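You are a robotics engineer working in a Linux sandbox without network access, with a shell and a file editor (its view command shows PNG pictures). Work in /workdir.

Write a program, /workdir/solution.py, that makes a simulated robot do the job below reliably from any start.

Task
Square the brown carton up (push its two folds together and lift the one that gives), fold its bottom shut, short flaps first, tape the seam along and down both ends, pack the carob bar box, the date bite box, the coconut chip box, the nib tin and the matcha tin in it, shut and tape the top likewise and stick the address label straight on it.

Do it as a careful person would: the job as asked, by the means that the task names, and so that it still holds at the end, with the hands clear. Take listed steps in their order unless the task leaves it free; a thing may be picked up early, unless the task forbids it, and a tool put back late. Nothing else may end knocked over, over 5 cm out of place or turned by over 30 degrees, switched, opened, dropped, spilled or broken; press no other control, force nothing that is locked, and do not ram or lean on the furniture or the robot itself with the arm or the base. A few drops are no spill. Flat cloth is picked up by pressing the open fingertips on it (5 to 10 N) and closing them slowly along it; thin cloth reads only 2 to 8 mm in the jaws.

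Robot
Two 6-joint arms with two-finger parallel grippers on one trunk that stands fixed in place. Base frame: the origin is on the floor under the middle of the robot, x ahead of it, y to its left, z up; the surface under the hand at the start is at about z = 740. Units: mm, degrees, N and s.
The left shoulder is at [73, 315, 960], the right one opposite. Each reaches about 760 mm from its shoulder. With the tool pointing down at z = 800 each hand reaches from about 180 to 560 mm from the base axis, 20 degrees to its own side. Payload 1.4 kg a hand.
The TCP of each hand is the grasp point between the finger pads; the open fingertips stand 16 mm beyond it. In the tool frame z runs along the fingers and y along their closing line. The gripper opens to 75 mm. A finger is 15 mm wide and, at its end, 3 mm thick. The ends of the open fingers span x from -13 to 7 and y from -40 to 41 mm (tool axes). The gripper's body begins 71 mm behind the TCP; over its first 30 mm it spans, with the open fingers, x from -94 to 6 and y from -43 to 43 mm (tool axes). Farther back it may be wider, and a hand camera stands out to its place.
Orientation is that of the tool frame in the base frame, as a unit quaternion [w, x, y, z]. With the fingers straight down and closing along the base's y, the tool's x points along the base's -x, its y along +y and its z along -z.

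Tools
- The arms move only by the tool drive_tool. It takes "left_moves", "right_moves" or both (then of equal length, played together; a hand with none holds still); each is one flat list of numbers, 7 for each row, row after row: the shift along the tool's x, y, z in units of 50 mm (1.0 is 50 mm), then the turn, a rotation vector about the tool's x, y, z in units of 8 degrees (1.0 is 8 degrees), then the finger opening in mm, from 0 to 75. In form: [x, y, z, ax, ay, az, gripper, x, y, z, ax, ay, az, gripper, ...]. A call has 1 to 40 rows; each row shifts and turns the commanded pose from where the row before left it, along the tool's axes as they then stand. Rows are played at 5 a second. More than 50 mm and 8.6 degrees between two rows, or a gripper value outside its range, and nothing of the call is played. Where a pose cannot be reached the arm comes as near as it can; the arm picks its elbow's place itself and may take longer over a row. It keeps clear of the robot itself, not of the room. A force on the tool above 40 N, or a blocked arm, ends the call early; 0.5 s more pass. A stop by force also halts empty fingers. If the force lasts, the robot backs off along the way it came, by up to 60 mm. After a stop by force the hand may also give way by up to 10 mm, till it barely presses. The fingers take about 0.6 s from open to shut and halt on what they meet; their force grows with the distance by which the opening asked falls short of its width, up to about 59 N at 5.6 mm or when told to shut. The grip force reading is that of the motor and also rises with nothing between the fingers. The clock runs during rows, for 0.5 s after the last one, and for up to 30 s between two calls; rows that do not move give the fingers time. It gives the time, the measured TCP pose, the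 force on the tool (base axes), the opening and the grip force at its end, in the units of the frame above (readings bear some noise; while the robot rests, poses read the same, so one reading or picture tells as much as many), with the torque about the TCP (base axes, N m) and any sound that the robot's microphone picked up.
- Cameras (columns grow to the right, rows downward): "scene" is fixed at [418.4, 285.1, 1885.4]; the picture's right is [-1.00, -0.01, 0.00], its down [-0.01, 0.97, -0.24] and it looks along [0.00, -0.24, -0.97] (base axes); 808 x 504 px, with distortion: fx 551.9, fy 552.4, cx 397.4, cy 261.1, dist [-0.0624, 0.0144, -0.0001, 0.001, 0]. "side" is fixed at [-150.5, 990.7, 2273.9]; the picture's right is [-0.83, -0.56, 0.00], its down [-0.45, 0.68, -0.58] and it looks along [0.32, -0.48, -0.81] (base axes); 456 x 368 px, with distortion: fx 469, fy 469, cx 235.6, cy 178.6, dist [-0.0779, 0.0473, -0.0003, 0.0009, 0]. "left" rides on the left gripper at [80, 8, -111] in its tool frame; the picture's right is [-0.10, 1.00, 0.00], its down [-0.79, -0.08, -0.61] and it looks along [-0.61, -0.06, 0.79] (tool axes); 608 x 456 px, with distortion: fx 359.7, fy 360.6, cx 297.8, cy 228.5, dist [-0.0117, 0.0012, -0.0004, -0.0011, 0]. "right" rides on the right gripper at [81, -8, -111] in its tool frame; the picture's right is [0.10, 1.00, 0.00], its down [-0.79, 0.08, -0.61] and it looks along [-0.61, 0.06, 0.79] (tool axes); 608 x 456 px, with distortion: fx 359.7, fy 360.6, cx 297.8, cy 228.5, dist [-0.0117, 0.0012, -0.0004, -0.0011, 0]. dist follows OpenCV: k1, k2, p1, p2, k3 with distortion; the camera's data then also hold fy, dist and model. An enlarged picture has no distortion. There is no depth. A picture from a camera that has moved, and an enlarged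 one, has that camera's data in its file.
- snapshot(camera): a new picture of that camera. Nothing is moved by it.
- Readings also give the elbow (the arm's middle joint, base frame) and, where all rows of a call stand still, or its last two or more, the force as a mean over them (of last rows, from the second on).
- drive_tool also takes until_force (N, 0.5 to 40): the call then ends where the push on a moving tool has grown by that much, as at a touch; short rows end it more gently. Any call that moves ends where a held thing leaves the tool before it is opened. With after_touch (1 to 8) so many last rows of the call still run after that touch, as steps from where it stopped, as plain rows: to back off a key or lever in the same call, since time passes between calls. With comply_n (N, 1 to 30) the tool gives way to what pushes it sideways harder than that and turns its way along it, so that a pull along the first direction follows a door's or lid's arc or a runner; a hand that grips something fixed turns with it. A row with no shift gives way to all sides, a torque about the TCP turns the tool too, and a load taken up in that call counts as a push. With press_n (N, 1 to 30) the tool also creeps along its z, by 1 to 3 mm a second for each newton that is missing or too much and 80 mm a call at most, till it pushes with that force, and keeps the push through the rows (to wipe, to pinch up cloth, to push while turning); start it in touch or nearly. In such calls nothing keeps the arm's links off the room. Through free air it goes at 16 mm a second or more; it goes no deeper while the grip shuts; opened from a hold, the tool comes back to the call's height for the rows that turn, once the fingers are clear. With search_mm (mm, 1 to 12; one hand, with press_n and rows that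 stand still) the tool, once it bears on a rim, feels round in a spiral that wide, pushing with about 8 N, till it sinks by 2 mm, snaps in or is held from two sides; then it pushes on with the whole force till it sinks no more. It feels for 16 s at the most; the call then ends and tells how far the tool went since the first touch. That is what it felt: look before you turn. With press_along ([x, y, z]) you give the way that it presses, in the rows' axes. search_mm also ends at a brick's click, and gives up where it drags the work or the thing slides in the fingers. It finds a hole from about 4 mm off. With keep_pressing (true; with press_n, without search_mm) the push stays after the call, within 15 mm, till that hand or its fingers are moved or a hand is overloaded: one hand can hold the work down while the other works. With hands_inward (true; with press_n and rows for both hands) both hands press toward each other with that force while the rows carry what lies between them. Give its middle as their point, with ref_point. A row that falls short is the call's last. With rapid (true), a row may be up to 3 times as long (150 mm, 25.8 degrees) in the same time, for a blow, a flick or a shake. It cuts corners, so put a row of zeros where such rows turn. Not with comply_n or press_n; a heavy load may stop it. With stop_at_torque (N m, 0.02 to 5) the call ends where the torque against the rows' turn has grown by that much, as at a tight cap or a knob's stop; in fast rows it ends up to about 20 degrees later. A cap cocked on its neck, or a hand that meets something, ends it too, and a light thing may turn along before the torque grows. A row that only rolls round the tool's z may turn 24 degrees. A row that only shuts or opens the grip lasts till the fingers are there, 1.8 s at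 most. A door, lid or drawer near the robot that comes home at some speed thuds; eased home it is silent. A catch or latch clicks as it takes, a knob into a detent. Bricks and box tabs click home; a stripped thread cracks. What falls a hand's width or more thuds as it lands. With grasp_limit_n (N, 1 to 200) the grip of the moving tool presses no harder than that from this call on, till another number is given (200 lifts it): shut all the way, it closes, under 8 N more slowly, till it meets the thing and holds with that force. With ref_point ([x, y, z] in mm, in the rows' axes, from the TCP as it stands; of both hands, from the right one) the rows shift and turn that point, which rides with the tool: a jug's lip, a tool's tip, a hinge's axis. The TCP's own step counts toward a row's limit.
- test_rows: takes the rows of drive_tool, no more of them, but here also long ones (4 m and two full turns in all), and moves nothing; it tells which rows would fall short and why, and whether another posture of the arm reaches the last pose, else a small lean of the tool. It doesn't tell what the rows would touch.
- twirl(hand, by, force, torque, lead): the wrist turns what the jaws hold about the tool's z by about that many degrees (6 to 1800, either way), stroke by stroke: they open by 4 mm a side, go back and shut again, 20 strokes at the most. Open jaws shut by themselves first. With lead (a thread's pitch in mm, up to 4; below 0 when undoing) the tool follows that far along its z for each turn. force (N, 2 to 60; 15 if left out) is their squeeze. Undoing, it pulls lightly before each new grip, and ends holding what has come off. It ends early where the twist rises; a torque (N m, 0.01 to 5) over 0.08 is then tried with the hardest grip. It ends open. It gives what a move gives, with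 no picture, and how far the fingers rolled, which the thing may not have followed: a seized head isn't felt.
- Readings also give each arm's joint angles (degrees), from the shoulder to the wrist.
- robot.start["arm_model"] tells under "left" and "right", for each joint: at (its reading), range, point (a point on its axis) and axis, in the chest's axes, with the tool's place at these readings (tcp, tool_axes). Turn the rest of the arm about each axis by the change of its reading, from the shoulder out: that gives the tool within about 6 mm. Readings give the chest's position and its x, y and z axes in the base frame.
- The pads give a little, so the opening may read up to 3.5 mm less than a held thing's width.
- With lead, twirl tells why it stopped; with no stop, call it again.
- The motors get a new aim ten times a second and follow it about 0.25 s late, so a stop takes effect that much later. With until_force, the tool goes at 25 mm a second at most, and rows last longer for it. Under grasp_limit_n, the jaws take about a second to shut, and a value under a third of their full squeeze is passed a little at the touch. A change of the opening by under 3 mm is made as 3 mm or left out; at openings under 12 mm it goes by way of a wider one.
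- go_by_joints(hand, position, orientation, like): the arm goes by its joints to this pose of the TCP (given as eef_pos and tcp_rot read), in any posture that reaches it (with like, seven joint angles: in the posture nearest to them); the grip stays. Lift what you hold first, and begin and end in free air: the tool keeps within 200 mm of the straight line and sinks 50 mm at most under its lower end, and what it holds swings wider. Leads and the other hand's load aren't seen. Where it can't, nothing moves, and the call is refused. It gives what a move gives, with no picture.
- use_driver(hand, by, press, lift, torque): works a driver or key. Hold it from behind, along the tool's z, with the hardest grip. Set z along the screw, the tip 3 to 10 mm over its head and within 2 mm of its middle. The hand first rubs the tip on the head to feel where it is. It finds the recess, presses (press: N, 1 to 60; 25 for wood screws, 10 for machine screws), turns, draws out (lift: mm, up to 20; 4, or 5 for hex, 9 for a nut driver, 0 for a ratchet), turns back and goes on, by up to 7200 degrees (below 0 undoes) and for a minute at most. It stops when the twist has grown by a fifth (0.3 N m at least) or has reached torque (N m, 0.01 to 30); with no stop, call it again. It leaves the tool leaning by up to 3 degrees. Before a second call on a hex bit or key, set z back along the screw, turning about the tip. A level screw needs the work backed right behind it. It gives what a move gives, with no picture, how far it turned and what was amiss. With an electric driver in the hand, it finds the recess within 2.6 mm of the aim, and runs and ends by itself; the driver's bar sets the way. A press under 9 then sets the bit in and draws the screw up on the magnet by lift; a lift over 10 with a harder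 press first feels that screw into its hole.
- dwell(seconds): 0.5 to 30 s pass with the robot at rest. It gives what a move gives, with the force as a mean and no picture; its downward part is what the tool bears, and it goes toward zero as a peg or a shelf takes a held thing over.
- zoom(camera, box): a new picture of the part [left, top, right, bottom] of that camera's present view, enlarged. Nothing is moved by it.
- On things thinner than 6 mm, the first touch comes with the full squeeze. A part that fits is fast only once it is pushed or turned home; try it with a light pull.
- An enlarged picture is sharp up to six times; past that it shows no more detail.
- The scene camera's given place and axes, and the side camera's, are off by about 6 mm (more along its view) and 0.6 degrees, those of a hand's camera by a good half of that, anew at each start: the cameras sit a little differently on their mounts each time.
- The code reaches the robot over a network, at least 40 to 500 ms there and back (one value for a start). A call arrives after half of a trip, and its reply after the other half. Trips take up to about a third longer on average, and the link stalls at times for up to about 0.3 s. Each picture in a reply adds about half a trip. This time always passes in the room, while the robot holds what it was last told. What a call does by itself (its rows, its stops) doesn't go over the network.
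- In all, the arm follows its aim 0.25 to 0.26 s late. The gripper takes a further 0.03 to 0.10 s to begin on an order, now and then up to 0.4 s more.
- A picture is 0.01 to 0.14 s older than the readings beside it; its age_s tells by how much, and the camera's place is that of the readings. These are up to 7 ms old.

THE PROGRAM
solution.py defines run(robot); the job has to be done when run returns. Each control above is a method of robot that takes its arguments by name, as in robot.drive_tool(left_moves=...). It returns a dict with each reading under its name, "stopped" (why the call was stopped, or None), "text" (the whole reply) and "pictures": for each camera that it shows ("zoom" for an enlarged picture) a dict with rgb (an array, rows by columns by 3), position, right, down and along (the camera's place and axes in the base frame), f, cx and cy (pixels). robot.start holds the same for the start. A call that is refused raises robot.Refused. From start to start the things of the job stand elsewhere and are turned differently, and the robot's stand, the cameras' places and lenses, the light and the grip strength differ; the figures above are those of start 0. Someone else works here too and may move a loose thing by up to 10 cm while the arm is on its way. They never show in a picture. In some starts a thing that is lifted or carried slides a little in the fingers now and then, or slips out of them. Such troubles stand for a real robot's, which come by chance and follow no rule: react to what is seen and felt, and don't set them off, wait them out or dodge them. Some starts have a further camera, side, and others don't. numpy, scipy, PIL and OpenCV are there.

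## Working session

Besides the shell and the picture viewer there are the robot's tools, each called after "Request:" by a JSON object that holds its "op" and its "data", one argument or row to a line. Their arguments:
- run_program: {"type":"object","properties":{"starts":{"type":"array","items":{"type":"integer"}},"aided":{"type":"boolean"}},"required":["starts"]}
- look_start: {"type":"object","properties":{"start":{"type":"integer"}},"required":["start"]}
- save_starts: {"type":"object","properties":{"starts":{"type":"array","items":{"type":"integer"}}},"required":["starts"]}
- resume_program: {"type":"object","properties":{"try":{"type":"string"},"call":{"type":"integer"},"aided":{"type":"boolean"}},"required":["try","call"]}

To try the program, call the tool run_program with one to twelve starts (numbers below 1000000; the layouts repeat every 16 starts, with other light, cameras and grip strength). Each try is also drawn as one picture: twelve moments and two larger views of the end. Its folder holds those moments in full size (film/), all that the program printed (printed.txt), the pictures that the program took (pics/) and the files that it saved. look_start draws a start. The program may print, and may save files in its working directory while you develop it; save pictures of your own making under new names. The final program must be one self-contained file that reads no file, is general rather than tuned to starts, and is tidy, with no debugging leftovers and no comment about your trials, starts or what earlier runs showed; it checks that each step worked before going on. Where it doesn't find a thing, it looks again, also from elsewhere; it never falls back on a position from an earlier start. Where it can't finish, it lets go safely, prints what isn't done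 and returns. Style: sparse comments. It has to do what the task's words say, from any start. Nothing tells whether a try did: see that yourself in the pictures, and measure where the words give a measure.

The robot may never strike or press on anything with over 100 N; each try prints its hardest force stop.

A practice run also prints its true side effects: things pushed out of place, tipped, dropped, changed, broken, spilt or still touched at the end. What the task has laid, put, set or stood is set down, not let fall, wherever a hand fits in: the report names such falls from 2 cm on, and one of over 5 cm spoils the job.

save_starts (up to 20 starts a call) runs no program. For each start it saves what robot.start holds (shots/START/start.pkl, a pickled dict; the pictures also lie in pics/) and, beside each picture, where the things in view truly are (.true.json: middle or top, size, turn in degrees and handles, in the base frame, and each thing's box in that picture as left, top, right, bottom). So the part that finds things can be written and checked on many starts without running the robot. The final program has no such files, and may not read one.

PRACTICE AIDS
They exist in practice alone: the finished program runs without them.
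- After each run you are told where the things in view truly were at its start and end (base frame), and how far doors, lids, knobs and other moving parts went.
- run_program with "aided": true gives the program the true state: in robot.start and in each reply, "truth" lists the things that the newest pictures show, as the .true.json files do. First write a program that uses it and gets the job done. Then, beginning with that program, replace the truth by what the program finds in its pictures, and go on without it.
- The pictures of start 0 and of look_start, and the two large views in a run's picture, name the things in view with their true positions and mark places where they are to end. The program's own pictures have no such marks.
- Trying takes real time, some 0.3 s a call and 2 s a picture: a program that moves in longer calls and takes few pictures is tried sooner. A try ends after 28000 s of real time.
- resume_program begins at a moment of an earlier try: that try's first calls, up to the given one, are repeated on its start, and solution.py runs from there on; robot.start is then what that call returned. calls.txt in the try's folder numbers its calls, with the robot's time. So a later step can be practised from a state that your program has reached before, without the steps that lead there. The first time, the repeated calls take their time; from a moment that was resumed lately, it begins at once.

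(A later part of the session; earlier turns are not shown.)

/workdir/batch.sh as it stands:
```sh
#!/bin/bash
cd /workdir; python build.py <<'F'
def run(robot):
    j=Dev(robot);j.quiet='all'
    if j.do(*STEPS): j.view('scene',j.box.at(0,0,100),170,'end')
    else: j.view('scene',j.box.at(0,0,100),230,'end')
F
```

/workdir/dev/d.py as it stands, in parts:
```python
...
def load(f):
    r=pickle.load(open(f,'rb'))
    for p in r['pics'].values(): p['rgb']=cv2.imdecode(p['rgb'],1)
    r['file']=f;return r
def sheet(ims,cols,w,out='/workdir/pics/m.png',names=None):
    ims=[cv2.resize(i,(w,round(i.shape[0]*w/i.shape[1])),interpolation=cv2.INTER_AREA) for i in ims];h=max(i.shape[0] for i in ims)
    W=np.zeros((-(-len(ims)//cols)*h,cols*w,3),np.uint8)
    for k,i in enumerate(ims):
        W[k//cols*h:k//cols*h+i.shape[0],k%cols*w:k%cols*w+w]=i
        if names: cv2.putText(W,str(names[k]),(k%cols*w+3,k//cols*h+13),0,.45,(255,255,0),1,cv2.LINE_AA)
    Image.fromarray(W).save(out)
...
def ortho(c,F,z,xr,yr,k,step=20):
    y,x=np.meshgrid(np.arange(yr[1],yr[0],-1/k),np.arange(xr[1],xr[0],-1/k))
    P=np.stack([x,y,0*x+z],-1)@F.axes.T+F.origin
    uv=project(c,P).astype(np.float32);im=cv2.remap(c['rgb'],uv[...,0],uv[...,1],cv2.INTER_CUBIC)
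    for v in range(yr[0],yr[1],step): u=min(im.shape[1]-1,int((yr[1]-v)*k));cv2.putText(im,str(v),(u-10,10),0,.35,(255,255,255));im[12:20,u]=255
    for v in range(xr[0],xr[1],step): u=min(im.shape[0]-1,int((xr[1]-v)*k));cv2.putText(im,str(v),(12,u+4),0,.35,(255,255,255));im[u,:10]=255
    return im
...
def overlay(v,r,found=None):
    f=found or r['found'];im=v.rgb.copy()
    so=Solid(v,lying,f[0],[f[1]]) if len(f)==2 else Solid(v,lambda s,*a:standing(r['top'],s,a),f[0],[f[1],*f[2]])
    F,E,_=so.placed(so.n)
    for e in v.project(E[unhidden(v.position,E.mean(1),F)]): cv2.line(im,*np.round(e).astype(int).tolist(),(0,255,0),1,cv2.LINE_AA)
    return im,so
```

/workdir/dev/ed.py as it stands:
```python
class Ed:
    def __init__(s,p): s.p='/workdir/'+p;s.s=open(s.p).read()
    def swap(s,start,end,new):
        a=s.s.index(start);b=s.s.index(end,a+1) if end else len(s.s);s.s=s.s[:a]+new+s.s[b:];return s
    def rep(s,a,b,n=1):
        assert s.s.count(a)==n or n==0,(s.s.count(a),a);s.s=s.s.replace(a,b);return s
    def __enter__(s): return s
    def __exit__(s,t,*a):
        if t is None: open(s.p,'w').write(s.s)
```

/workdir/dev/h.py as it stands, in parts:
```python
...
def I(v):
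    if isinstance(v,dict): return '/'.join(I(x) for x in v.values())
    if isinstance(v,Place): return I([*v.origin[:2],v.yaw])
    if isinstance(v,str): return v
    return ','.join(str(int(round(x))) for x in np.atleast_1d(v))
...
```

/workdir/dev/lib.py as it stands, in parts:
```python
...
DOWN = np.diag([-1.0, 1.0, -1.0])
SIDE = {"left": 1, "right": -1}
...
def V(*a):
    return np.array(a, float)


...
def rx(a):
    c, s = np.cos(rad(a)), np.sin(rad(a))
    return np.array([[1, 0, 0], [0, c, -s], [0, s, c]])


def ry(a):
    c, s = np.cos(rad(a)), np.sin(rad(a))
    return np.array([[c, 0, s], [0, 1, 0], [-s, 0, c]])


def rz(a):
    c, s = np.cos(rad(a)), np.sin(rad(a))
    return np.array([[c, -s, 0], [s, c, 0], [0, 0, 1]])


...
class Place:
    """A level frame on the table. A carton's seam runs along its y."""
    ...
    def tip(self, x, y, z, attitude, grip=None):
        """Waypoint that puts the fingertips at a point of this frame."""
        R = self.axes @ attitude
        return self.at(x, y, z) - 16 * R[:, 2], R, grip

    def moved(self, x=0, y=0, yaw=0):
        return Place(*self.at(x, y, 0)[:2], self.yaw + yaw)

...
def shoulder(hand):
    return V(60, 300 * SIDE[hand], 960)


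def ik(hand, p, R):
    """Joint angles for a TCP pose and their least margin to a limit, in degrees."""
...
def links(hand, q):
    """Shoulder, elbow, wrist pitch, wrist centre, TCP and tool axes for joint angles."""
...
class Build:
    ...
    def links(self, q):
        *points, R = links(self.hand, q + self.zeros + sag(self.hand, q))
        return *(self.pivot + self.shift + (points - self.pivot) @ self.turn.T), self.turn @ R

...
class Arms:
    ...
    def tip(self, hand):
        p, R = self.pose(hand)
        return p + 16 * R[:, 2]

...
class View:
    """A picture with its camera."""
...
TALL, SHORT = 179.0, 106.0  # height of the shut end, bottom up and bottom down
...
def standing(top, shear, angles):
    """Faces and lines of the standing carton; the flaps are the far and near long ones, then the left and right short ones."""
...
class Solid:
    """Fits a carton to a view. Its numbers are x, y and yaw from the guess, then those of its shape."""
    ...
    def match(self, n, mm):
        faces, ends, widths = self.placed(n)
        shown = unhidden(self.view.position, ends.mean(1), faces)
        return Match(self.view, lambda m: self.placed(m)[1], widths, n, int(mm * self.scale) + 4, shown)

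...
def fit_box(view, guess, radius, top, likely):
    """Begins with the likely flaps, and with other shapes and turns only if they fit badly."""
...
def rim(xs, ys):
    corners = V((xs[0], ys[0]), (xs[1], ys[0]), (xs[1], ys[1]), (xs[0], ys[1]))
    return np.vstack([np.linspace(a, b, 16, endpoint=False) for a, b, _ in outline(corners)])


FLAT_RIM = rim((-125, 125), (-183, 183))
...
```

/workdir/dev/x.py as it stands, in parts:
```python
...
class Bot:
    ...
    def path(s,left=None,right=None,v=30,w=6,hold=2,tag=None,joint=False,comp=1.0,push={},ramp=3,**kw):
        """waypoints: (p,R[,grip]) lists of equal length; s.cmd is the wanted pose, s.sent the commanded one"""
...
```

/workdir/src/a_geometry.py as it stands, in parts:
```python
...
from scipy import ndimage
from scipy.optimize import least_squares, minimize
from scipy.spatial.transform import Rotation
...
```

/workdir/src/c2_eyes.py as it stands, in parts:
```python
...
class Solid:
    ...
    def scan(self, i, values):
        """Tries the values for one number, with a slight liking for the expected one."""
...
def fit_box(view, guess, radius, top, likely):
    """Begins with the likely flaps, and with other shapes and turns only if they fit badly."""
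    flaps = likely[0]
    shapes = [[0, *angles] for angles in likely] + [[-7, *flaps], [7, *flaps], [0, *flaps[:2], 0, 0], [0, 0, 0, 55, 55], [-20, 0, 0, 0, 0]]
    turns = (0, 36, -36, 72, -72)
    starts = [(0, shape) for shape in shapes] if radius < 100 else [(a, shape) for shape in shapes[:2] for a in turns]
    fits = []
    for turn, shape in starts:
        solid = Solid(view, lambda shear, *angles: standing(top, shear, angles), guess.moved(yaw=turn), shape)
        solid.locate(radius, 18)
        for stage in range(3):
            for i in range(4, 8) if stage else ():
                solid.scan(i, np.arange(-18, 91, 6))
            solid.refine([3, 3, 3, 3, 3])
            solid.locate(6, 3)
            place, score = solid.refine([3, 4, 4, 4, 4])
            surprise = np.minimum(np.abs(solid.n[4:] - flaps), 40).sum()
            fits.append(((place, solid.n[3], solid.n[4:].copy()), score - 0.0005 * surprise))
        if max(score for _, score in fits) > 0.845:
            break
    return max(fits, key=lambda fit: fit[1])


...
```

View /workdir/runs/127_start23/film.png

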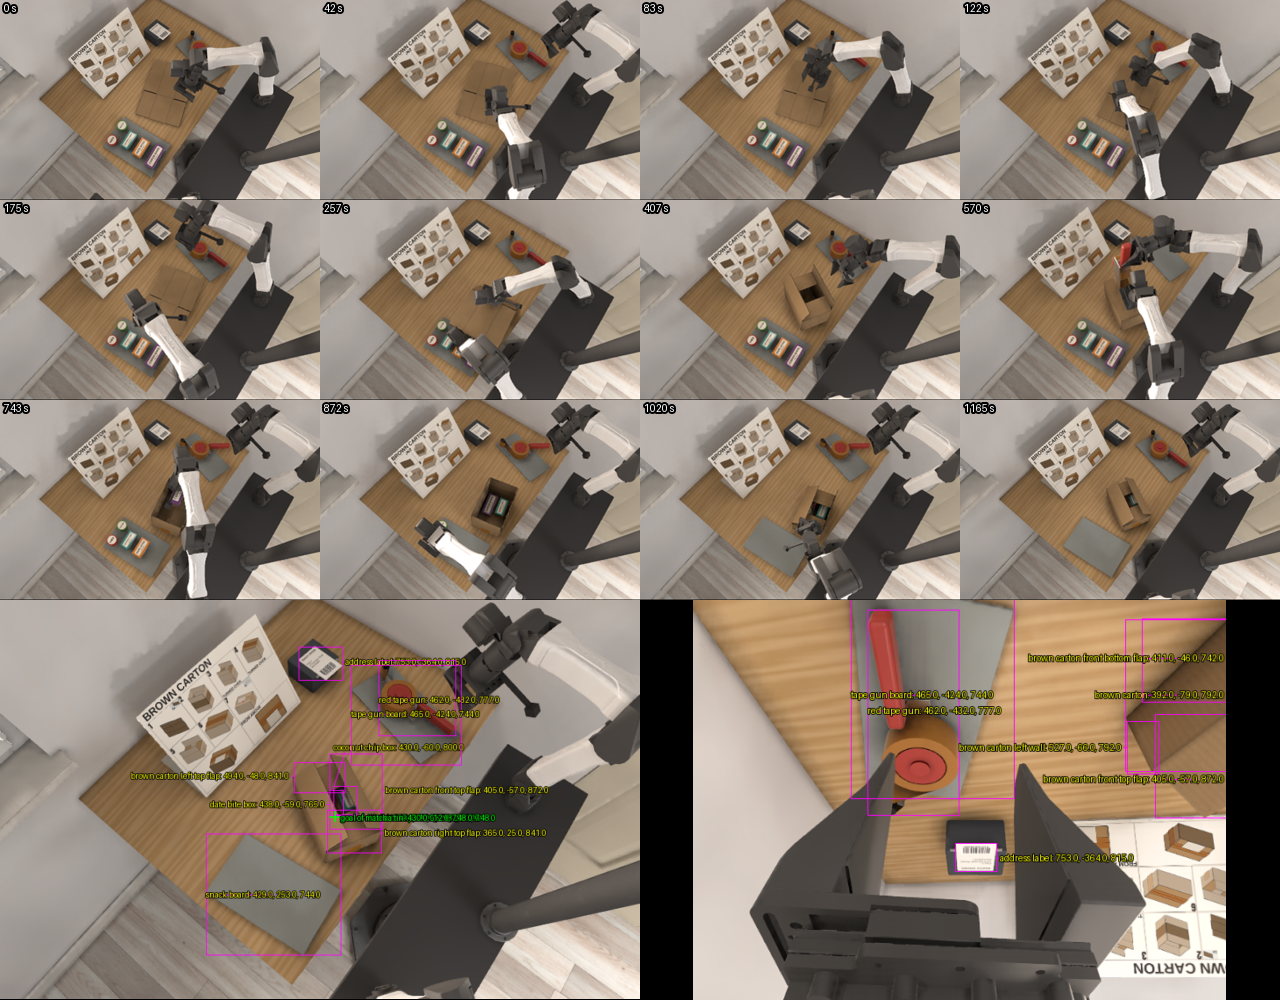

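```bash
cd /workdir && cat dev/d.py; cat dev/t6.py; cat runs/127_start23/pics/600_zoom.json | cut -c1-400
```

```text
"""offline data helpers"""
import sys;sys.path.insert(0,'/workdir/dev')
from h import *
def load(f):
    r=pickle.load(open(f,'rb'))
    for p in r['pics'].values(): p['rgb']=cv2.imdecode(p['rgb'],1)
    r['file']=f;return r
def sheet(ims,cols,w,out='/workdir/pics/m.png',names=None):
    ims=[cv2.resize(i,(w,round(i.shape[0]*w/i.shape[1])),interpolation=cv2.INTER_AREA) for i in ims];h=max(i.shape[0] for i in ims)
    W=np.zeros((-(-len(ims)//cols)*h,cols*w,3),np.uint8)
    for k,i in enumerate(ims):
        W[k//cols*h:k//cols*h+i.shape[0],k%cols*w:k%cols*w+w]=i
        if names: cv2.putText(W,str(names[k]),(k%cols*w+3,k//cols*h+13),0,.45,(255,255,0),1,cv2.LINE_AA)
    Image.fromarray(W).save(out)
def true_flat(T):
    """precise flat pose from all listed parts"""
    M={'brown carton':(0,0),'front top flap':(89,0),'front bottom flap':(-89,0),'back wall':(0,-150),'back top flap':(89,-150),'back bottom flap':(-89,-150),
       'left wall':(0,35.2),'left top flap':(85,35.2),'left bottom flap':(-85,35.2),'right wall':(0,-185),'right top flap':(85,-185),'right bottom flap':(-85,-185)}
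    ks=[k for k in M if k in T];A=np.array([complex(*M[k]) for k in ks]);B=np.array([complex(*T[k]['centre'][:2]) for k in ks])
    r=np.sum((B-B.mean())*np.conj(A-A.mean()));r/=abs(r);o=B.mean()-r*A.mean()
    return Place(o.real,o.imag,deg(np.angle(r)))
def draw(img,c,segs,col=(0,255,0)):
    for a,b in segs:
        P=np.linspace(a,b,12)
        if ((P-c['position'])@c['along']).min()<20: continue
        cv2.polylines(img,[np.round(project(c,P)*8).astype(np.int32)],False,col,1,cv2.LINE_AA,3)
    return img
def ortho(c,F,z,xr,yr,k,step=20):
    y,x=np.meshgrid(np.arange(yr[1],yr[0],-1/k),np.arange(xr[1],xr[0],-1/k))
    P=np.stack([x,y,0*x+z],-1)@F.axes.T+F.origin
    uv=project(c,P).astype(np.float32);im=cv2.remap(c['rgb'],uv[...,0],uv[...,1],cv2.INTER_CUBIC)
    for v in range(yr[0],yr[1],step): u=min(im.shape[1]-1,int((yr[1]-v)*k));cv2.putText(im,str(v),(u-10,10),0,.35,(255,255,255));im[12:20,u]=255
    for v in range(xr[0],xr[1],step): u=min(im.shape[0]-1,int((xr[1]-v)*k));cv2.putText(im,str(v),(12,u+4),0,.35,(255,255,255));im[u,:10]=255
    return im
def true_view(c,r):
    """camera data shifted so that the flat carton lies at its true place"""
    F=true_flat(r['truth']);v=View(c);W=FLAT_ENDS@F.axes.T+F.origin;o=F.origin
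    def model(n): return (W-o)@rz(n[2]).T*(1+n[3]/100)+o+V(n[0],n[1],0)
    n=np.zeros(4);n=n+Match(v,model,FLAT_WIDTHS,n,60).best(grid((30,1),(30,1),(1.5,.5),(0,1)),2)
    for _ in range(2): n=n+Match(v,model,FLAT_WIDTHS,n,10).refine(V(20,20,2,2),n,(3,2,1.5,1.5))
    return n,o

def reload(f):
    r=pickle.load(open(f,'rb'));w=r['view'];rgb=cv2.imdecode(r['rgb'],1)
    v=View(dict(rgb=rgb,position=w['position'],right=w['axes'][:,0],down=w['axes'][:,1],along=w['axes'][:,2],f=w['focal'][0],fy=w['focal'][1],cx=w['centre'][0],cy=w['centre'][1],dist=w['dist']))
    v.open=np.unpackbits(r['open'])[:v.open.size].reshape(v.open.shape).astype(np.float32);v.clear*=v.open;return v,r

def overlay(v,r,found=None):
    f=found or r['found'];im=v.rgb.copy()
    so=Solid(v,lying,f[0],[f[1]]) if len(f)==2 else Solid(v,lambda s,*a:standing(r['top'],s,a),f[0],[f[1],*f[2]])
    F,E,_=so.placed(so.n)
    for e in v.project(E[unhidden(v.position,E.mean(1),F)]): cv2.line(im,*np.round(e).astype(int).tolist(),(0,255,0),1,cv2.LINE_AA)
    return im,so
from d import *
import glob,time
from multiprocessing import Pool
def truth(r):
    T=r['truth'];e=TrueEyes(None);e.snap=lambda *x:T;c,yaw,R=e.fit(False);end='bottom' if r['top']>150 else 'top'
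    return Place(*(c+r['off'])[:2],yaw),[T[k]['now'] if k in T else None for k in [f'{n} {end} flap' for n in('back','front','left','right')]]
SETS=V([0,0,0,0],[0,0,55,55],[30,0,82,86],[47,47,86,86])
def one(f):
    v,r=reload(f)
    try:p,t=truth(r)
    except Exception: return
    if not p.near(r['found'][0],70,20): return
    tt=V(*[r['found'][2][i] if x is None else x for i,x in enumerate(t)]);k=np.argmin(np.abs(SETS-tt).sum(1));rng=np.random.default_rng(1)
    (b,sh,fl),sc=fit_box(v,p.moved(*rng.normal(size=3)*V(8,8,3)),42,r['top'],[SETS[k],SETS[max(k-1,0)]])
    bad=not b.near(p,8,3) or any(x is not None and abs(x-y)>14 for x,y in zip(t,fl))
    return f[8:-11],bad,I(b.numbers()-p.numbers()),I(fl),I(tt),round(sc,2)
if __name__=='__main__':
    fs=[f for a in sys.argv[1:] for f in sorted(glob.glob(f'../runs/{a}_*/saw_*_carton.pkl')) if pickle.load(open(f,'rb'))['what']=='carton']
    R=[x for x in Pool(2).map(one,fs) if x];print(len(R),'good scores',np.percentile([x[-1] for x in R if not x[1]],[0,10,50])*100)
    for x in R:
        if x[1]: print(*x)
{"position": [225.7, 342.9, 1825.3], "right": [-0.7944, -0.6073, 0.0], "down": [-0.5629, 0.7364, -0.3753], "along": [0.228, -0.2982, -0.9269], "f": 1463.3, "cx": 331.8, "cy": 253.4, "age_s": 0.104}
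```

View /workdir/runs/127_start23/pics/600_zoom.png

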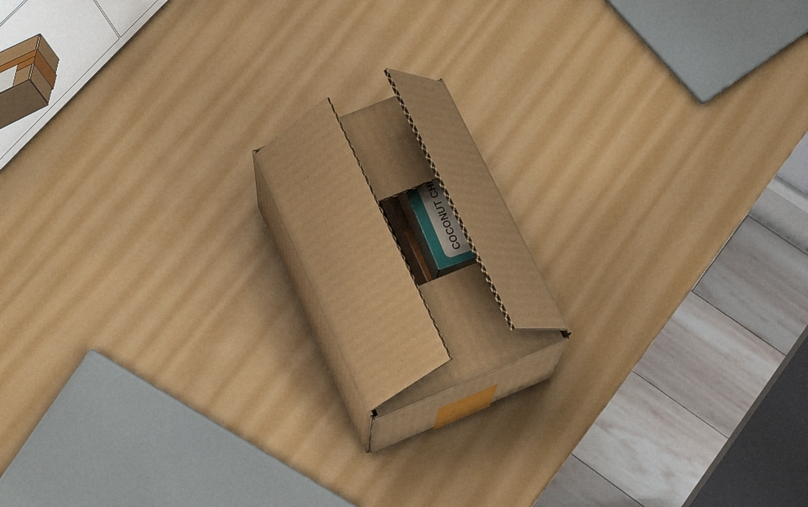

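```bash
cd /workdir/dev && cat > t7.py <<'E'
from d import *
import json
def pic(f):
    c=json.load(open(f+'.json'));c['rgb']=np.array(Image.open(f+'.png').convert('RGB'));return View(c)
v=pic('../runs/127_start23/pics/600_zoom');ims=[]
for g in (Place(445,-20,60),Place(435,-10,60),Place(425,-12,62)):
    for prev in ([30,0,82,86],[33,-5,80,84]):
        (b,sh,fl),sc=fit_box(v,g,42,SHORT,[V(47,47,86,86),V(*prev)]);print(b,I(sh),I(fl),round(sc,2))
    ims.append(overlay(v,dict(top=SHORT),(b,sh,fl))[0])
so=Solid(v,lambda s,*a:standing(SHORT,s,a),b,[sh,*fl])
for i in (6,7):
    for value in range(-18,91,6):
        m=so.match(np.where(np.arange(8)==i,value,so.n),3);mv=np.abs(m.slope[:,i])>0
        print(value,'%.1f/%.0f'%(m.strength[mv].max(1).sum(),m.seen[mv].max(1).sum()),end='; ')
    print()
sheet(ims[:2],2,780)
E
python t7.py
```

```text
430,-15,60 1 52,42,79,91 0.84
430,-15,60 1 52,42,79,91 0.84
430,-15,60 1 52,42,79,91 0.84
430,-15,60 1 52,42,79,91 0.84
430,-15,60 1 52,42,79,91 0.84
430,-15,60 1 52,42,79,91 0.84
-18 8.5/10; -12 7.4/9; -6 9.4/12; 0 8.8/12; 6 8.1/12; 12 7.7/12; 18 8.1/12; 24 7.8/12; 30 7.9/12; 36 7.7/12; 42 7.6/12; 48 8.4/12; 54 7.8/11; 60 7.9/11; 66 7.8/11; 72 7.5/10; 78 6.2/8; 84 5.0/6; 90 4.4/5; 
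-18 6.5/12; -12 6.3/12; -6 6.6/12; 0 6.7/12; 6 7.5/12; 12 8.0/12; 18 8.5/12; 24 6.7/9; 30 6.5/9; 36 8.0/12; 42 7.9/12; 48 8.1/12; 54 7.2/11; 60 7.4/11; 66 7.6/11; 72 7.1/10; 78 6.2/8; 84 5.2/6; 90 4.6/5; 
```

View /workdir/pics/m.png

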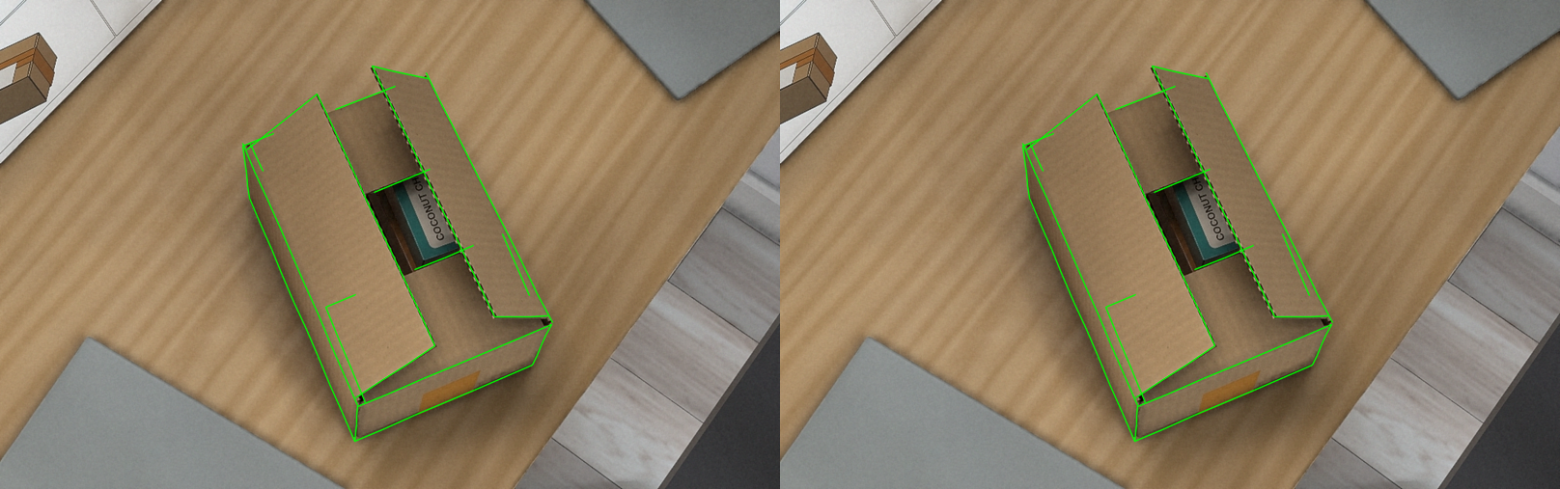

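```bash
cd /workdir && python - <<'E'
import sys;sys.path.insert(0,'dev')
from ed import Ed
with Ed('src/c2_eyes.py') as e:
    e.rep('''    flaps = likely[0]
''','''    flaps = likely[0]
    least = np.where(np.min(likely, 0) > V(180, 180, 45, 45), 42, -18)  # a short flap that has been folded stays so
''')
    e.rep('''                solid.scan(i, np.arange(-18, 91, 6))
''','''                solid.scan(i, np.arange(least[i - 4], 91, 6))
''')
with Ed('src/a_geometry.py') as e: e.rep('import least_squares, minimize','import least_squares')
E
grep -c minimize src/*.py; ./batch.sh
```

```text
src/a_geometry.py:0
src/b_arms.py:0
src/c1_view.py:0
src/c2_eyes.py:0
src/d_steps.py:0
```

Request:
{"op": "run_program", "data": {
  "starts": [11,13,14,15],
  "aided": true
}}

```text
start 11: the program ran to its end; ended at 25 s after 21 calls; force stops 0; side effects: none; picture: runs/128_start11/film.png
truly, at the start (base frame, mm): brown carton middle [265.0, -236.0, 742.0], turned -156.0 degrees; carob bar box middle [357.0, 47.0, 764.0], turned -134.0 degrees; brown carton inside top [247.0, -195.0, 818.0], turned -156.0 degrees; date bite box middle [414.0, -9.0, 766.0], turned -134.0 degrees; coconut chip box middle [468.0, -62.0, 766.0], turned -134.0 degrees; nib tin middle [551.0, -80.0, 767.0], turned -134.0 degrees; matcha tin middle [488.0, -145.0, 767.0], turned -134.0 degrees; address label middle [206.0, -633.0, 815.0], turned -133.0 degrees; brown carton left top flap middle [331.0, -300.0, 748.0], turned to 0.0 degrees (shut 90.0, open 0.0); brown carton front top flap middle [301.0, -318.0, 742.0], turned to 0.0 degrees (shut 90.0, open 0.0); brown carton left wall middle [297.0, -222.0, 748.0], turned to 2.0 degrees (shut 90.0, open 0.0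); brown carton back top flap middle [163.0, -378.0, 751.0], turned to 0.0 degrees (shut 90.0, open 0.0); brown carton back wall middle [128.0, -297.0, 751.0], turned to 178.0 degrees (shut 90.0, open 0.0); brown carton left bottom flap middle [263.0, -144.0, 748.0], turned to 0.0 degrees (shut 90.0, open 0.0); brown carton front bottom flap middle [229.0, -155.0, 742.0], turned to 0.0 degrees (shut 90.0, open 0.0); brown carton back bottom flap middle [92.0, -215.0, 751.0], turned to 0.0 degrees (shut 90.0, open 0.0)
truly, at the end (base frame, mm): brown carton middle [265.0, -236.0, 742.0], turned -156.0 degrees; carob bar box middle [357.0, 47.0, 764.0], turned -134.0 degrees; brown carton inside top [247.0, -195.0, 818.0], turned -156.0 degrees; date bite box middle [414.0, -9.0, 766.0], turned -134.0 degrees; coconut chip box middle [468.0, -62.0, 766.0], turned -134.0 degrees; nib tin middle [551.0, -80.0, 767.0], turned -134.0 degrees; matcha tin middle [488.0, -145.0, 767.0], turned -134.0 degrees; address label middle [206.0, -633.0, 815.0], turned -133.0 degrees; brown carton back top flap middle [163.0, -378.0, 751.0], turned to 0.0 degrees (shut 90.0, open 0.0); red tape gun middle [-7.0, -503.0, 777.0], turned -34.0 degrees; brown carton back wall middle [128.0, -297.0, 751.0], turned to 178.0 degrees (shut 90.0, open 0.0); tape gun board middle [-2.0, -499.0, 744.0], turned -134.0 degrees; label feeder middle [225.0, -651.0, 777.0], turned -133.0 degrees; brown carton front top flap middle [301.0, -318.0, 742.0], turned to 0.0 degrees (shut 90.0, open 0.0); brown carton left top flap middle [331.0, -300.0, 748.0], turned to 0.0 degrees (shut 90.0, open 0.0); brown carton back bottom flap middle [92.0, -215.0, 751.0], turned to 0.0 degrees (shut 90.0, open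 0.0)
truly, parts that move: brown carton left top flap turns from 90 (shut) to 0 (open) degrees: 0 at the start, 0 to 0 on the way, 0 at the end; brown carton front top flap turns from 90 (shut) to 0 (open) degrees: 0 at the start, 0 to 0 on the way, 0 at the end; brown carton left wall turns from 90 (shut) to 0 (open) degrees: 2 at the start, 2 to 2 on the way, 2 at the end; brown carton back top flap turns from 90 (shut) to 0 (open) degrees: 0 at the start, 0 to 0 on the way, 0 at the end; brown carton back wall turns from 90 (shut) to 0 (open) degrees: 178 at the start, 178 to 178 on the way, 178 at the end; brown carton left bottom flap turns from 90 (shut) to 0 (open) degrees: 0 at the start, 0 to 0 on the way, 0 at the end; brown carton front bottom flap turns from 90 (shut) to 0 (open) degrees: 0 at the start, 0 to 0 on the way, 0 at the end; brown carton back bottom flap turns from 90 (shut) to 0 (open) degrees: 0 at the start, 0 to 0 on the way, 0 at the end
#19 FAILED END the hands' cameras did not see the carton well ['survey', 'survey']

start 13: the program ran to its end; ended at 1477 s after 632 calls; force stops 0; side effects: none; picture: runs/128_start13/film.png
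truly, at the start (base frame, mm): brown carton middle [457.0, -45.0, 742.0], turned -111.0 degrees; carob bar box middle [330.0, 222.0, 764.0], turned -87.0 degrees; brown carton inside top [415.0, -29.0, 818.0], turned -111.0 degrees; date bite box middle [409.0, 227.0, 766.0], turned -87.0 degrees; coconut chip box middle [484.0, 231.0, 766.0], turned -87.0 degrees; nib tin middle [554.0, 280.0, 767.0], turned -87.0 degrees; matcha tin middle [559.0, 190.0, 767.0], turned -87.0 degrees; address label middle [721.0, -392.0, 815.0], turned -62.0 degrees; brown carton back bottom flap middle [320.0, -153.0, 751.0], turned to 0.0 degrees (shut 90.0, open 0.0); brown carton front bottom flap middle [374.0, -13.0, 742.0], turned to 0.0 degrees (shut 90.0, open 0.0); brown carton left bottom flap middle [390.0, 18.0, 748.0], turned to 0.0 degrees (shut 90.0, open 0.0); brown carton right bottom flap middle [311.0, -187.0, 744.0], turned to -0.0 degrees (shut 90.0, open 0.0); brown carton back wall middle [403.0, -185.0, 751.0], turned to 178.0 degrees (shut 90.0, open 0.0); brown carton left wall middle [470.0, -13.0, 748.0], turned to 2.0 degrees (shut 90.0, open 0.0); brown carton back top flap middle [486.0, -217.0, 751.0], turned to 0.0 degrees (shut 90.0, open 0.0); brown carton front top flap middle [540.0, -77.0, 742.0], turned to 0.0 degrees (shut 90.0, open 0.0)
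truly, at the end (base frame, mm): brown carton middle [410.0, -90.0, 792.0], turned 149.0 degrees; carob bar box middle [487.0, -7.0, 763.0], turned -30.0 degrees; brown carton inside top [449.0, -24.0, 748.0], turned 149.0 degrees; date bite box middle [453.0, -66.0, 764.0], turned -29.0 degrees; coconut chip box middle [449.0, -65.0, 800.0], turned -30.0 degrees; nib tin middle [526.0, -24.0, 800.0], turned -116.0 degrees; matcha tin middle [458.0, 10.0, 796.0], turned -105.0 degrees; address label middle [437.0, -54.0, 845.0], turned -121.0 degrees; red tape gun middle [458.0, -456.0, 777.0], turned -4.0 degrees; tape gun board middle [464.0, -446.0, 744.0], turned -102.0 degrees; snack board middle [439.0, 228.0, 744.0], turned -87.0 degrees; brown carton front top flap middle [430.0, -57.0, 843.0], turned to 90.2 degrees (shut 90.0, open 0.0)
truly, parts that move: brown carton back bottom flap turns from 90 (shut) to 0 (open) degrees: 0 at the start, -31.8 to 90.3 on the way, 90 at the end; brown carton front bottom flap turns from 90 (shut) to 0 (open) degrees: 0 at the start, -6 to 90.3 on the way, 90 at the end; brown carton left bottom flap turns from 90 (shut) to 0 (open) degrees: 0 at the start, 0 to 103.1 on the way, 89.7 at the end; brown carton right bottom flap turns from 90 (shut) to 0 (open) degrees: -0 at the start, -0 to 104.6 on the way, 89.7 at the end; brown carton back wall turns from 90 (shut) to 0 (open) degrees: 178 at the start, 45 to 178 on the way, 92.6 at the end; brown carton left wall turns from 90 (shut) to 0 (open) degrees: 2 at the start, 2 to 135 on the way, 87.4 at the end; brown carton back top flap turns from 90 (shut) to 0 (open) degrees: 0 at the start, -2.5 to 90.3 on the way, 90.2 at the end; brown carton front top flap turns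 from 90 (shut) to 0 (open) degrees: 0 at the start, -1 to 90.3 on the way, 90.2 at the end

start 14: the program ran to its end; ended at 24 s after 21 calls; force stops 0; side effects: none; picture: runs/128_start14/film.png
truly, at the start (base frame, mm): brown carton middle [274.0, -226.0, 742.0], turned -114.0 degrees; carob bar box middle [350.0, 38.0, 764.0], turned -134.0 degrees; brown carton inside top [233.0, -208.0, 818.0], turned -114.0 degrees; date bite box middle [408.0, -18.0, 766.0], turned -134.0 degrees; coconut chip box middle [461.0, -70.0, 766.0], turned -134.0 degrees; nib tin middle [544.0, -88.0, 767.0], turned -134.0 degrees; matcha tin middle [482.0, -153.0, 767.0], turned -134.0 degrees; address label middle [230.0, -723.0, 815.0], turned -146.0 degrees; brown carton back top flap middle [294.0, -399.0, 751.0], turned to 0.0 degrees (shut 90.0, open 0.0); brown carton back wall middle [213.0, -363.0, 751.0], turned to 178.0 degrees (shut 90.0, open 0.0); brown carton back bottom flap middle [132.0, -326.0, 751.0], turned to 0.0 degrees (shut 90.0, open 0.0); brown carton front top flap middle [355.0, -262.0, 742.0], turned to 0.0 degrees (shut 90.0, open 0.0); brown carton left top flap middle [366.0, -228.0, 748.0], turned to 0.0 degrees (shut 90.0, open 0.0); brown carton left wall middle [288.0, -194.0, 748.0], turned to 2.0 degrees (shut 90.0, open 0.0); brown carton front bottom flap middle [193.0, -190.0, 742.0], turned to 0.0 degrees (shut 90.0, open 0.0); brown carton left bottom flap middle [211.0, -159.0, 748.0], turned to 0.0 degrees (shut 90.0, open 0.0)
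truly, at the end (base frame, mm): brown carton middle [274.0, -226.0, 742.0], turned -114.0 degrees; carob bar box middle [350.0, 38.0, 764.0], turned -134.0 degrees; brown carton inside top [233.0, -208.0, 818.0], turned -114.0 degrees; date bite box middle [408.0, -18.0, 766.0], turned -134.0 degrees; coconut chip box middle [461.0, -70.0, 766.0], turned -134.0 degrees; nib tin middle [544.0, -88.0, 767.0], turned -134.0 degrees; matcha tin middle [482.0, -153.0, 767.0], turned -134.0 degrees; address label middle [230.0, -723.0, 815.0], turned -146.0 degrees; brown carton back wall middle [213.0, -363.0, 751.0], turned to 178.0 degrees (shut 90.0, open 0.0); brown carton back bottom flap middle [132.0, -326.0, 751.0], turned to 0.0 degrees (shut 90.0, open 0.0); brown carton back top flap middle [294.0, -399.0, 751.0], turned to 0.0 degrees (shut 90.0, open 0.0); red tape gun middle [-30.0, -591.0, 777.0], turned -17.0 degrees; brown carton front bottom flap middle [193.0, -190.0, 742.0], turned to 0.0 degrees (shut 90.0, open 0.0); brown carton front top flap middle [355.0, -262.0, 742.0], turned to 0.0 degrees (shut 90.0, open 0.0); brown carton left wall middle [288.0, -194.0, 748.0], turned to 2.0 degrees (shut 90.0, open 0.0); brown carton left bottom flap middle [211.0, -159.0, 748.0], turned to 0.0 degrees (shut 90.0, open 0.0)
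truly, parts that move: brown carton back top flap turns from 90 (shut) to 0 (open) degrees: 0 at the start, 0 to 0 on the way, 0 at the end; brown carton back wall turns from 90 (shut) to 0 (open) degrees: 178 at the start, 178 to 178 on the way, 178 at the end; brown carton back bottom flap turns from 90 (shut) to 0 (open) degrees: 0 at the start, 0 to 0 on the way, 0 at the end; brown carton front top flap turns from 90 (shut) to 0 (open) degrees: 0 at the start, 0 to 0 on the way, 0 at the end; brown carton left top flap turns from 90 (shut) to 0 (open) degrees: 0 at the start, 0 to 0 on the way, 0 at the end; brown carton left wall turns from 90 (shut) to 0 (open) degrees: 2 at the start, 2 to 2 on the way, 2 at the end; brown carton front bottom flap turns from 90 (shut) to 0 (open) degrees: 0 at the start, 0 to 0 on the way, 0 at the end; brown carton left bottom flap turns from 90 (shut) to 0 (open) degrees: 0 at the start, 0 to 0 on the way, 0 at the end
#19 FAILED END the hands' cameras did not see the carton well ['survey', 'survey']

start 15: the program ran to its end; ended at 121 s after 71 calls; force stops 0; side effects: none; picture: runs/128_start15/film.png
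truly, at the start (base frame, mm): brown carton middle [383.0, 9.0, 742.0], turned 7.0 degrees; carob bar box middle [325.0, 270.0, 764.0], turned -94.0 degrees; brown carton inside top [388.0, -35.0, 818.0], turned 7.0 degrees; date bite box middle [405.0, 264.0, 766.0], turned -94.0 degrees; coconut chip box middle [479.0, 259.0, 766.0], turned -94.0 degrees; nib tin middle [555.0, 298.0, 767.0], turned -94.0 degrees; matcha tin middle [548.0, 208.0, 767.0], turned -94.0 degrees; address label middle [726.0, -378.0, 815.0], turned -107.0 degrees; brown carton left bottom flap middle [358.0, -80.0, 748.0], turned to 0.0 degrees (shut 90.0, open 0.0); brown carton left wall middle [348.0, 5.0, 748.0], turned to 2.0 degrees (shut 90.0, open 0.0); snack board middle [435.0, 262.0, 744.0], turned -94.0 degrees; brown carton front bottom flap middle [394.0, -79.0, 742.0], turned to 0.0 degrees (shut 90.0, open 0.0); brown carton left top flap middle [338.0, 89.0, 748.0], turned to 0.0 degrees (shut 90.0, open 0.0); brown carton front top flap middle [373.0, 97.0, 742.0], turned to 0.0 degrees (shut 90.0, open 0.0); brown carton back top flap middle [521.0, 115.0, 751.0], turned to 0.0 degrees (shut 90.0, open 0.0); brown carton right top flap middle [557.0, 115.0, 744.0], turned to -0.0 degrees (shut 90.0, open 0.0)
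truly, at the end (base frame, mm): brown carton middle [383.0, 9.0, 742.0], turned 7.0 degrees; carob bar box middle [325.0, 270.0, 764.0], turned -94.0 degrees; brown carton inside top [388.0, -35.0, 818.0], turned 7.0 degrees; date bite box middle [405.0, 264.0, 766.0], turned -94.0 degrees; coconut chip box middle [479.0, 259.0, 766.0], turned -94.0 degrees; nib tin middle [555.0, 298.0, 767.0], turned -94.0 degrees; matcha tin middle [548.0, 208.0, 767.0], turned -94.0 degrees; address label middle [726.0, -378.0, 815.0], turned -107.0 degrees; red tape gun middle [452.0, -329.0, 777.0], turned 7.0 degrees; tape gun board middle [453.0, -324.0, 744.0], turned -93.0 degrees; snack board middle [435.0, 262.0, 744.0], turned -94.0 degrees; brown carton left bottom flap middle [358.0, -80.0, 748.0], turned to 0.0 degrees (shut 90.0, open 0.0); brown carton left top flap middle [338.0, 89.0, 748.0], turned to 0.0 degrees (shut 90.0, open 0.0); brown carton front bottom flap middle [394.0, -79.0, 742.0], turned to 0.0 degrees (shut 90.0, open 0.0); brown carton front top flap middle [373.0, 97.0, 742.0], turned to 0.0 degrees (shut 90.0, open 0.0); brown carton back top flap middle [521.0, 115.0, 751.0], turned to 0.0 degrees (shut 90.0, open 0.0)
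truly, parts that move: brown carton left bottom flap turns from 90 (shut) to 0 (open) degrees: 0 at the start, 0 to 0 on the way, 0 at the end; brown carton left wall turns from 90 (shut) to 0 (open) degrees: 2 at the start, 2 to 2 on the way, 2 at the end; brown carton front bottom flap turns from 90 (shut) to 0 (open) degrees: 0 at the start, 0 to 0 on the way, 0 at the end; brown carton left top flap turns from 90 (shut) to 0 (open) degrees: 0 at the start, 0 to 0 on the way, 0 at the end; brown carton front top flap turns from 90 (shut) to 0 (open) degrees: 0 at the start, 0 to 0 on the way, 0 at the end; brown carton back top flap turns from 90 (shut) to 0 (open) degrees: 0 at the start, 0 to 0 on the way, 0 at the end; brown carton right top flap turns from 90 (shut) to 0 (open) degrees: -0 at the start, -0 to -0 on the way, -0 at the end; brown carton back wall turns from 90 (shut) to 0 (open) degrees: 178 at the start, 178 to 178 on the way, 178 at the end
#69 FAILED END there is no room to square the carton ['square', 'lay_out', 'next_slide']
```

```bash
cd /workdir/dev && cat > t8.py <<'E'
from d import *
import json
def pic(f):
    c=json.load(open(f+'.json'));c['rgb']=np.array(Image.open(f+'.png').convert('RGB'));return c
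def top(c,z=744):
    k=0.55;xr=(-250,950);yr=(-900,500)
    return ortho(c,Place(0,0,0),z-740,xr,yr,k,100)
ims=[]
for s in (11,14,15):
    c=pic(f'../runs/128_start{s}/pics/000_scene');im=top(c)
    for h in SIDE:
        p=shoulder(h);cv2.circle(im,(int((500-p[1])*.55),int((950-p[0])*.55)),4,(255,0,0),-1)
        for r in (480,605): cv2.circle(im,(int((500-p[1])*.55),int((950-p[0])*.55)),int(r*.55),(255,0,0),1)
    ims.append(im)
sheet(ims,2,780)
E
python t8.py; cat ../runs/128_start11/log.txt | head -20
```

```text
#4 saw flat carton scene 267,-243,-66 0.81 err 0,0,1
#5 saw flat carton scene 267,-243,-66 0.79 err 0,0,1
#9 build left 0 0,0,0,0,0,0,0,0,0,0,0,0,0,0,0,0,0,0
#9 build left 0 0,0,0,0,0,0,0,0,0,0,0,0,0,0,0,0,0,0
#11 saw flat carton scene 267,-243,-66 0.79 err 0,0,1
#13 build left 0 0,0,0,0,0,0,0,0,0,0,0,0,0,0,0,0,0,0
#13 build left 0 0,0,0,0,0,0,0,0,0,0,0,0,0,0,0,0,0,0
#15 saw flat carton scene 267,-243,-66 0.79 err 0,0,1
#17 build left 0 0,0,0,0,0,0,0,0,0,0,0,0,0,0,0,0,0,0
#17 build left 0 0,0,0,0,0,0,0,0,0,0,0,0,0,0,0,0,0,0
#19 saw flat carton scene 267,-243,-66 0.79 err 0,0,1
#19 FAILED END the hands' cameras did not see the carton well ['survey', 'survey']
```

View /workdir/pics/m.png

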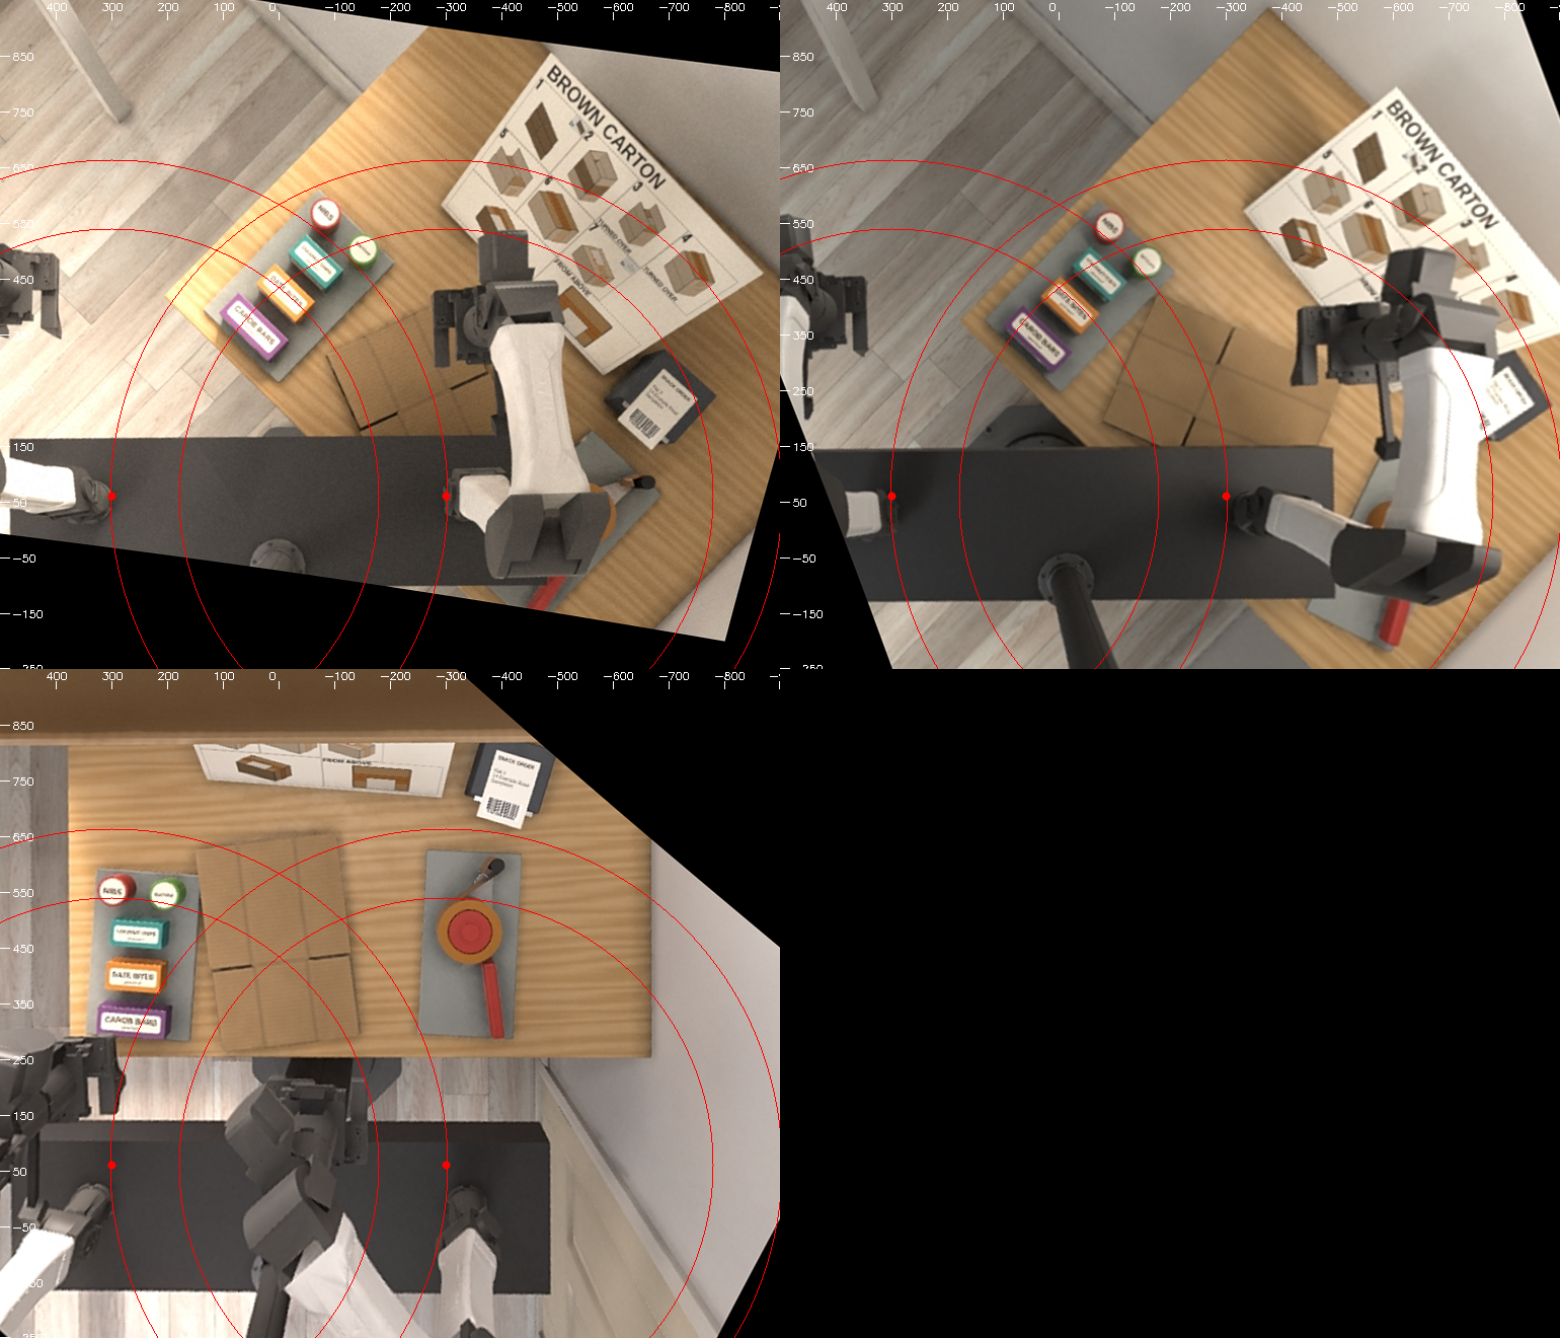

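```bash
cd /workdir/dev && cat > t9.py <<'E'
from d import *
import os
def state(run):
    out=None
    with open(f'../runs/{run}/state2.pkl','rb') as fh:
        try:
            while 1: out=pickle.load(fh)
        except EOFError: pass
    return pickle.loads(out[1])
if __name__=='__main__':
    J=state('128_start15')[0];room,_=pickle.load(open(f"../rooms/{J['tag']}.pkl",'rb'));print(J['box'],J['fold_at'],J['tape_at'],J['gun'],J['label'])
    for yaw in (50,55,60,65,70,75):
        P=np.stack(np.meshgrid(np.arange(380,500,10),np.arange(-100,0,4),[yaw],indexing='ij'),-1)[:,:,0].astype(float)
        c=room.least(room.space,P,FLAT_RIM);i=room.least(room.inland,P,rim((-10,10),(-200,200)))
        out=[]
        for k in range(0,12,2):
            j=np.argmax(c[k]);f=Place(*P[k,j]).moved(y=75)
            r=[ik('right',*f.tip(0,-277,0,rx(12)@rz(-25)@ry(-p)@DOWN)[:2])[1] for p in (10,20)]
            out.append(f"{I(P[k,j,:2])}: c{c[k,j]:.0f} in{i[k,j]:.0f} r{I(r)}")
        print(yaw,' | '.join(out))
    f=Place(440,-50,62).moved(y=75)
    for A in (rx(-22)@rz(25)@ry(-10)@DOWN,rx(-35)@ry(-10)@DOWN):
        for flip in (0,180):
            w=f.tip(0,115,0,A@rz(flip));q,m=ik('left',*w[:2]);print(flip,I(q),I(m),[I(x) for x in links('left',q)[2:5]])
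E
python t9.py
```

```text
388,-9,97 388,-8,13 445,-20,60 455,-345,8 731,-393,-17
50 380,-48: c-12 in-36 r6,35 | 400,-48: c-12 in-15 r-7,22 | 420,-48: c-12 in8 r-21,9 | 440,-48: c-9 in25 r-34,-4 | 460,-52: c-12 in46 r-46,-17 | 480,-52: c-12 in67 r-60,-31
55 380,-48: c-6 in-45 r-5,23 | 400,-48: c-6 in-24 r-18,10 | 420,-48: c-4 in-6 r-31,-3 | 440,-48: c-3 in18 r-45,-16 | 460,-48: c-3 in39 r-58,-29 | 480,-52: c-3 in57 r-70,-42
60 380,-44: c9 in-54 r-16,12 | 400,-48: c6 in-33 r-29,-1 | 420,-48: c9 in-12 r-42,-14 | 440,-48: c7 in9 r-55,-27 | 460,-48: c6 in30 r-68,-40 | 480,-52: c6 in51 r-80,-53
65 380,-40: c21 in-60 r-27,1 | 400,-44: c19 in-39 r-39,-12 | 420,-48: c18 in-21 r-51,-24 | 440,-48: c18 in3 r-64,-37 | 460,-52: c15 in24 r-77,-50 | 480,-52: c15 in42 r-90,-63
70 380,-40: c35 in-66 r-36,-9 | 400,-44: c33 in-45 r-48,-22 | 420,-48: c27 in-27 r-60,-34 | 440,-48: c30 in-6 r-73,-47 | 460,-48: c30 in18 r-86,-60 | 480,-52: c27 in36 r-98,-72
75 380,-40: c48 in-72 r-45,-19 | 400,-44: c45 in-51 r-57,-31 | 420,-44: c42 in-30 r-69,-44 | 440,-48: c42 in-12 r-81,-56 | 460,-48: c42 in12 r-94,-69 | 480,-48: c41 in33 r-107,-82
0 55,23,141,4,106,142 -24 ['203,96,984', '211,84,912', '267,39,755']
180 64,34,120,16,108,-29 55 ['204,6,984', '209,-4,911', '267,39,755']
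0 58,24,153,-23,116,117 1 ['166,128,960', '183,100,893', '263,41,753']
180 72,33,136,-9,121,-48 39 ['142,43,951', '150,19,881', '263,41,753']
```

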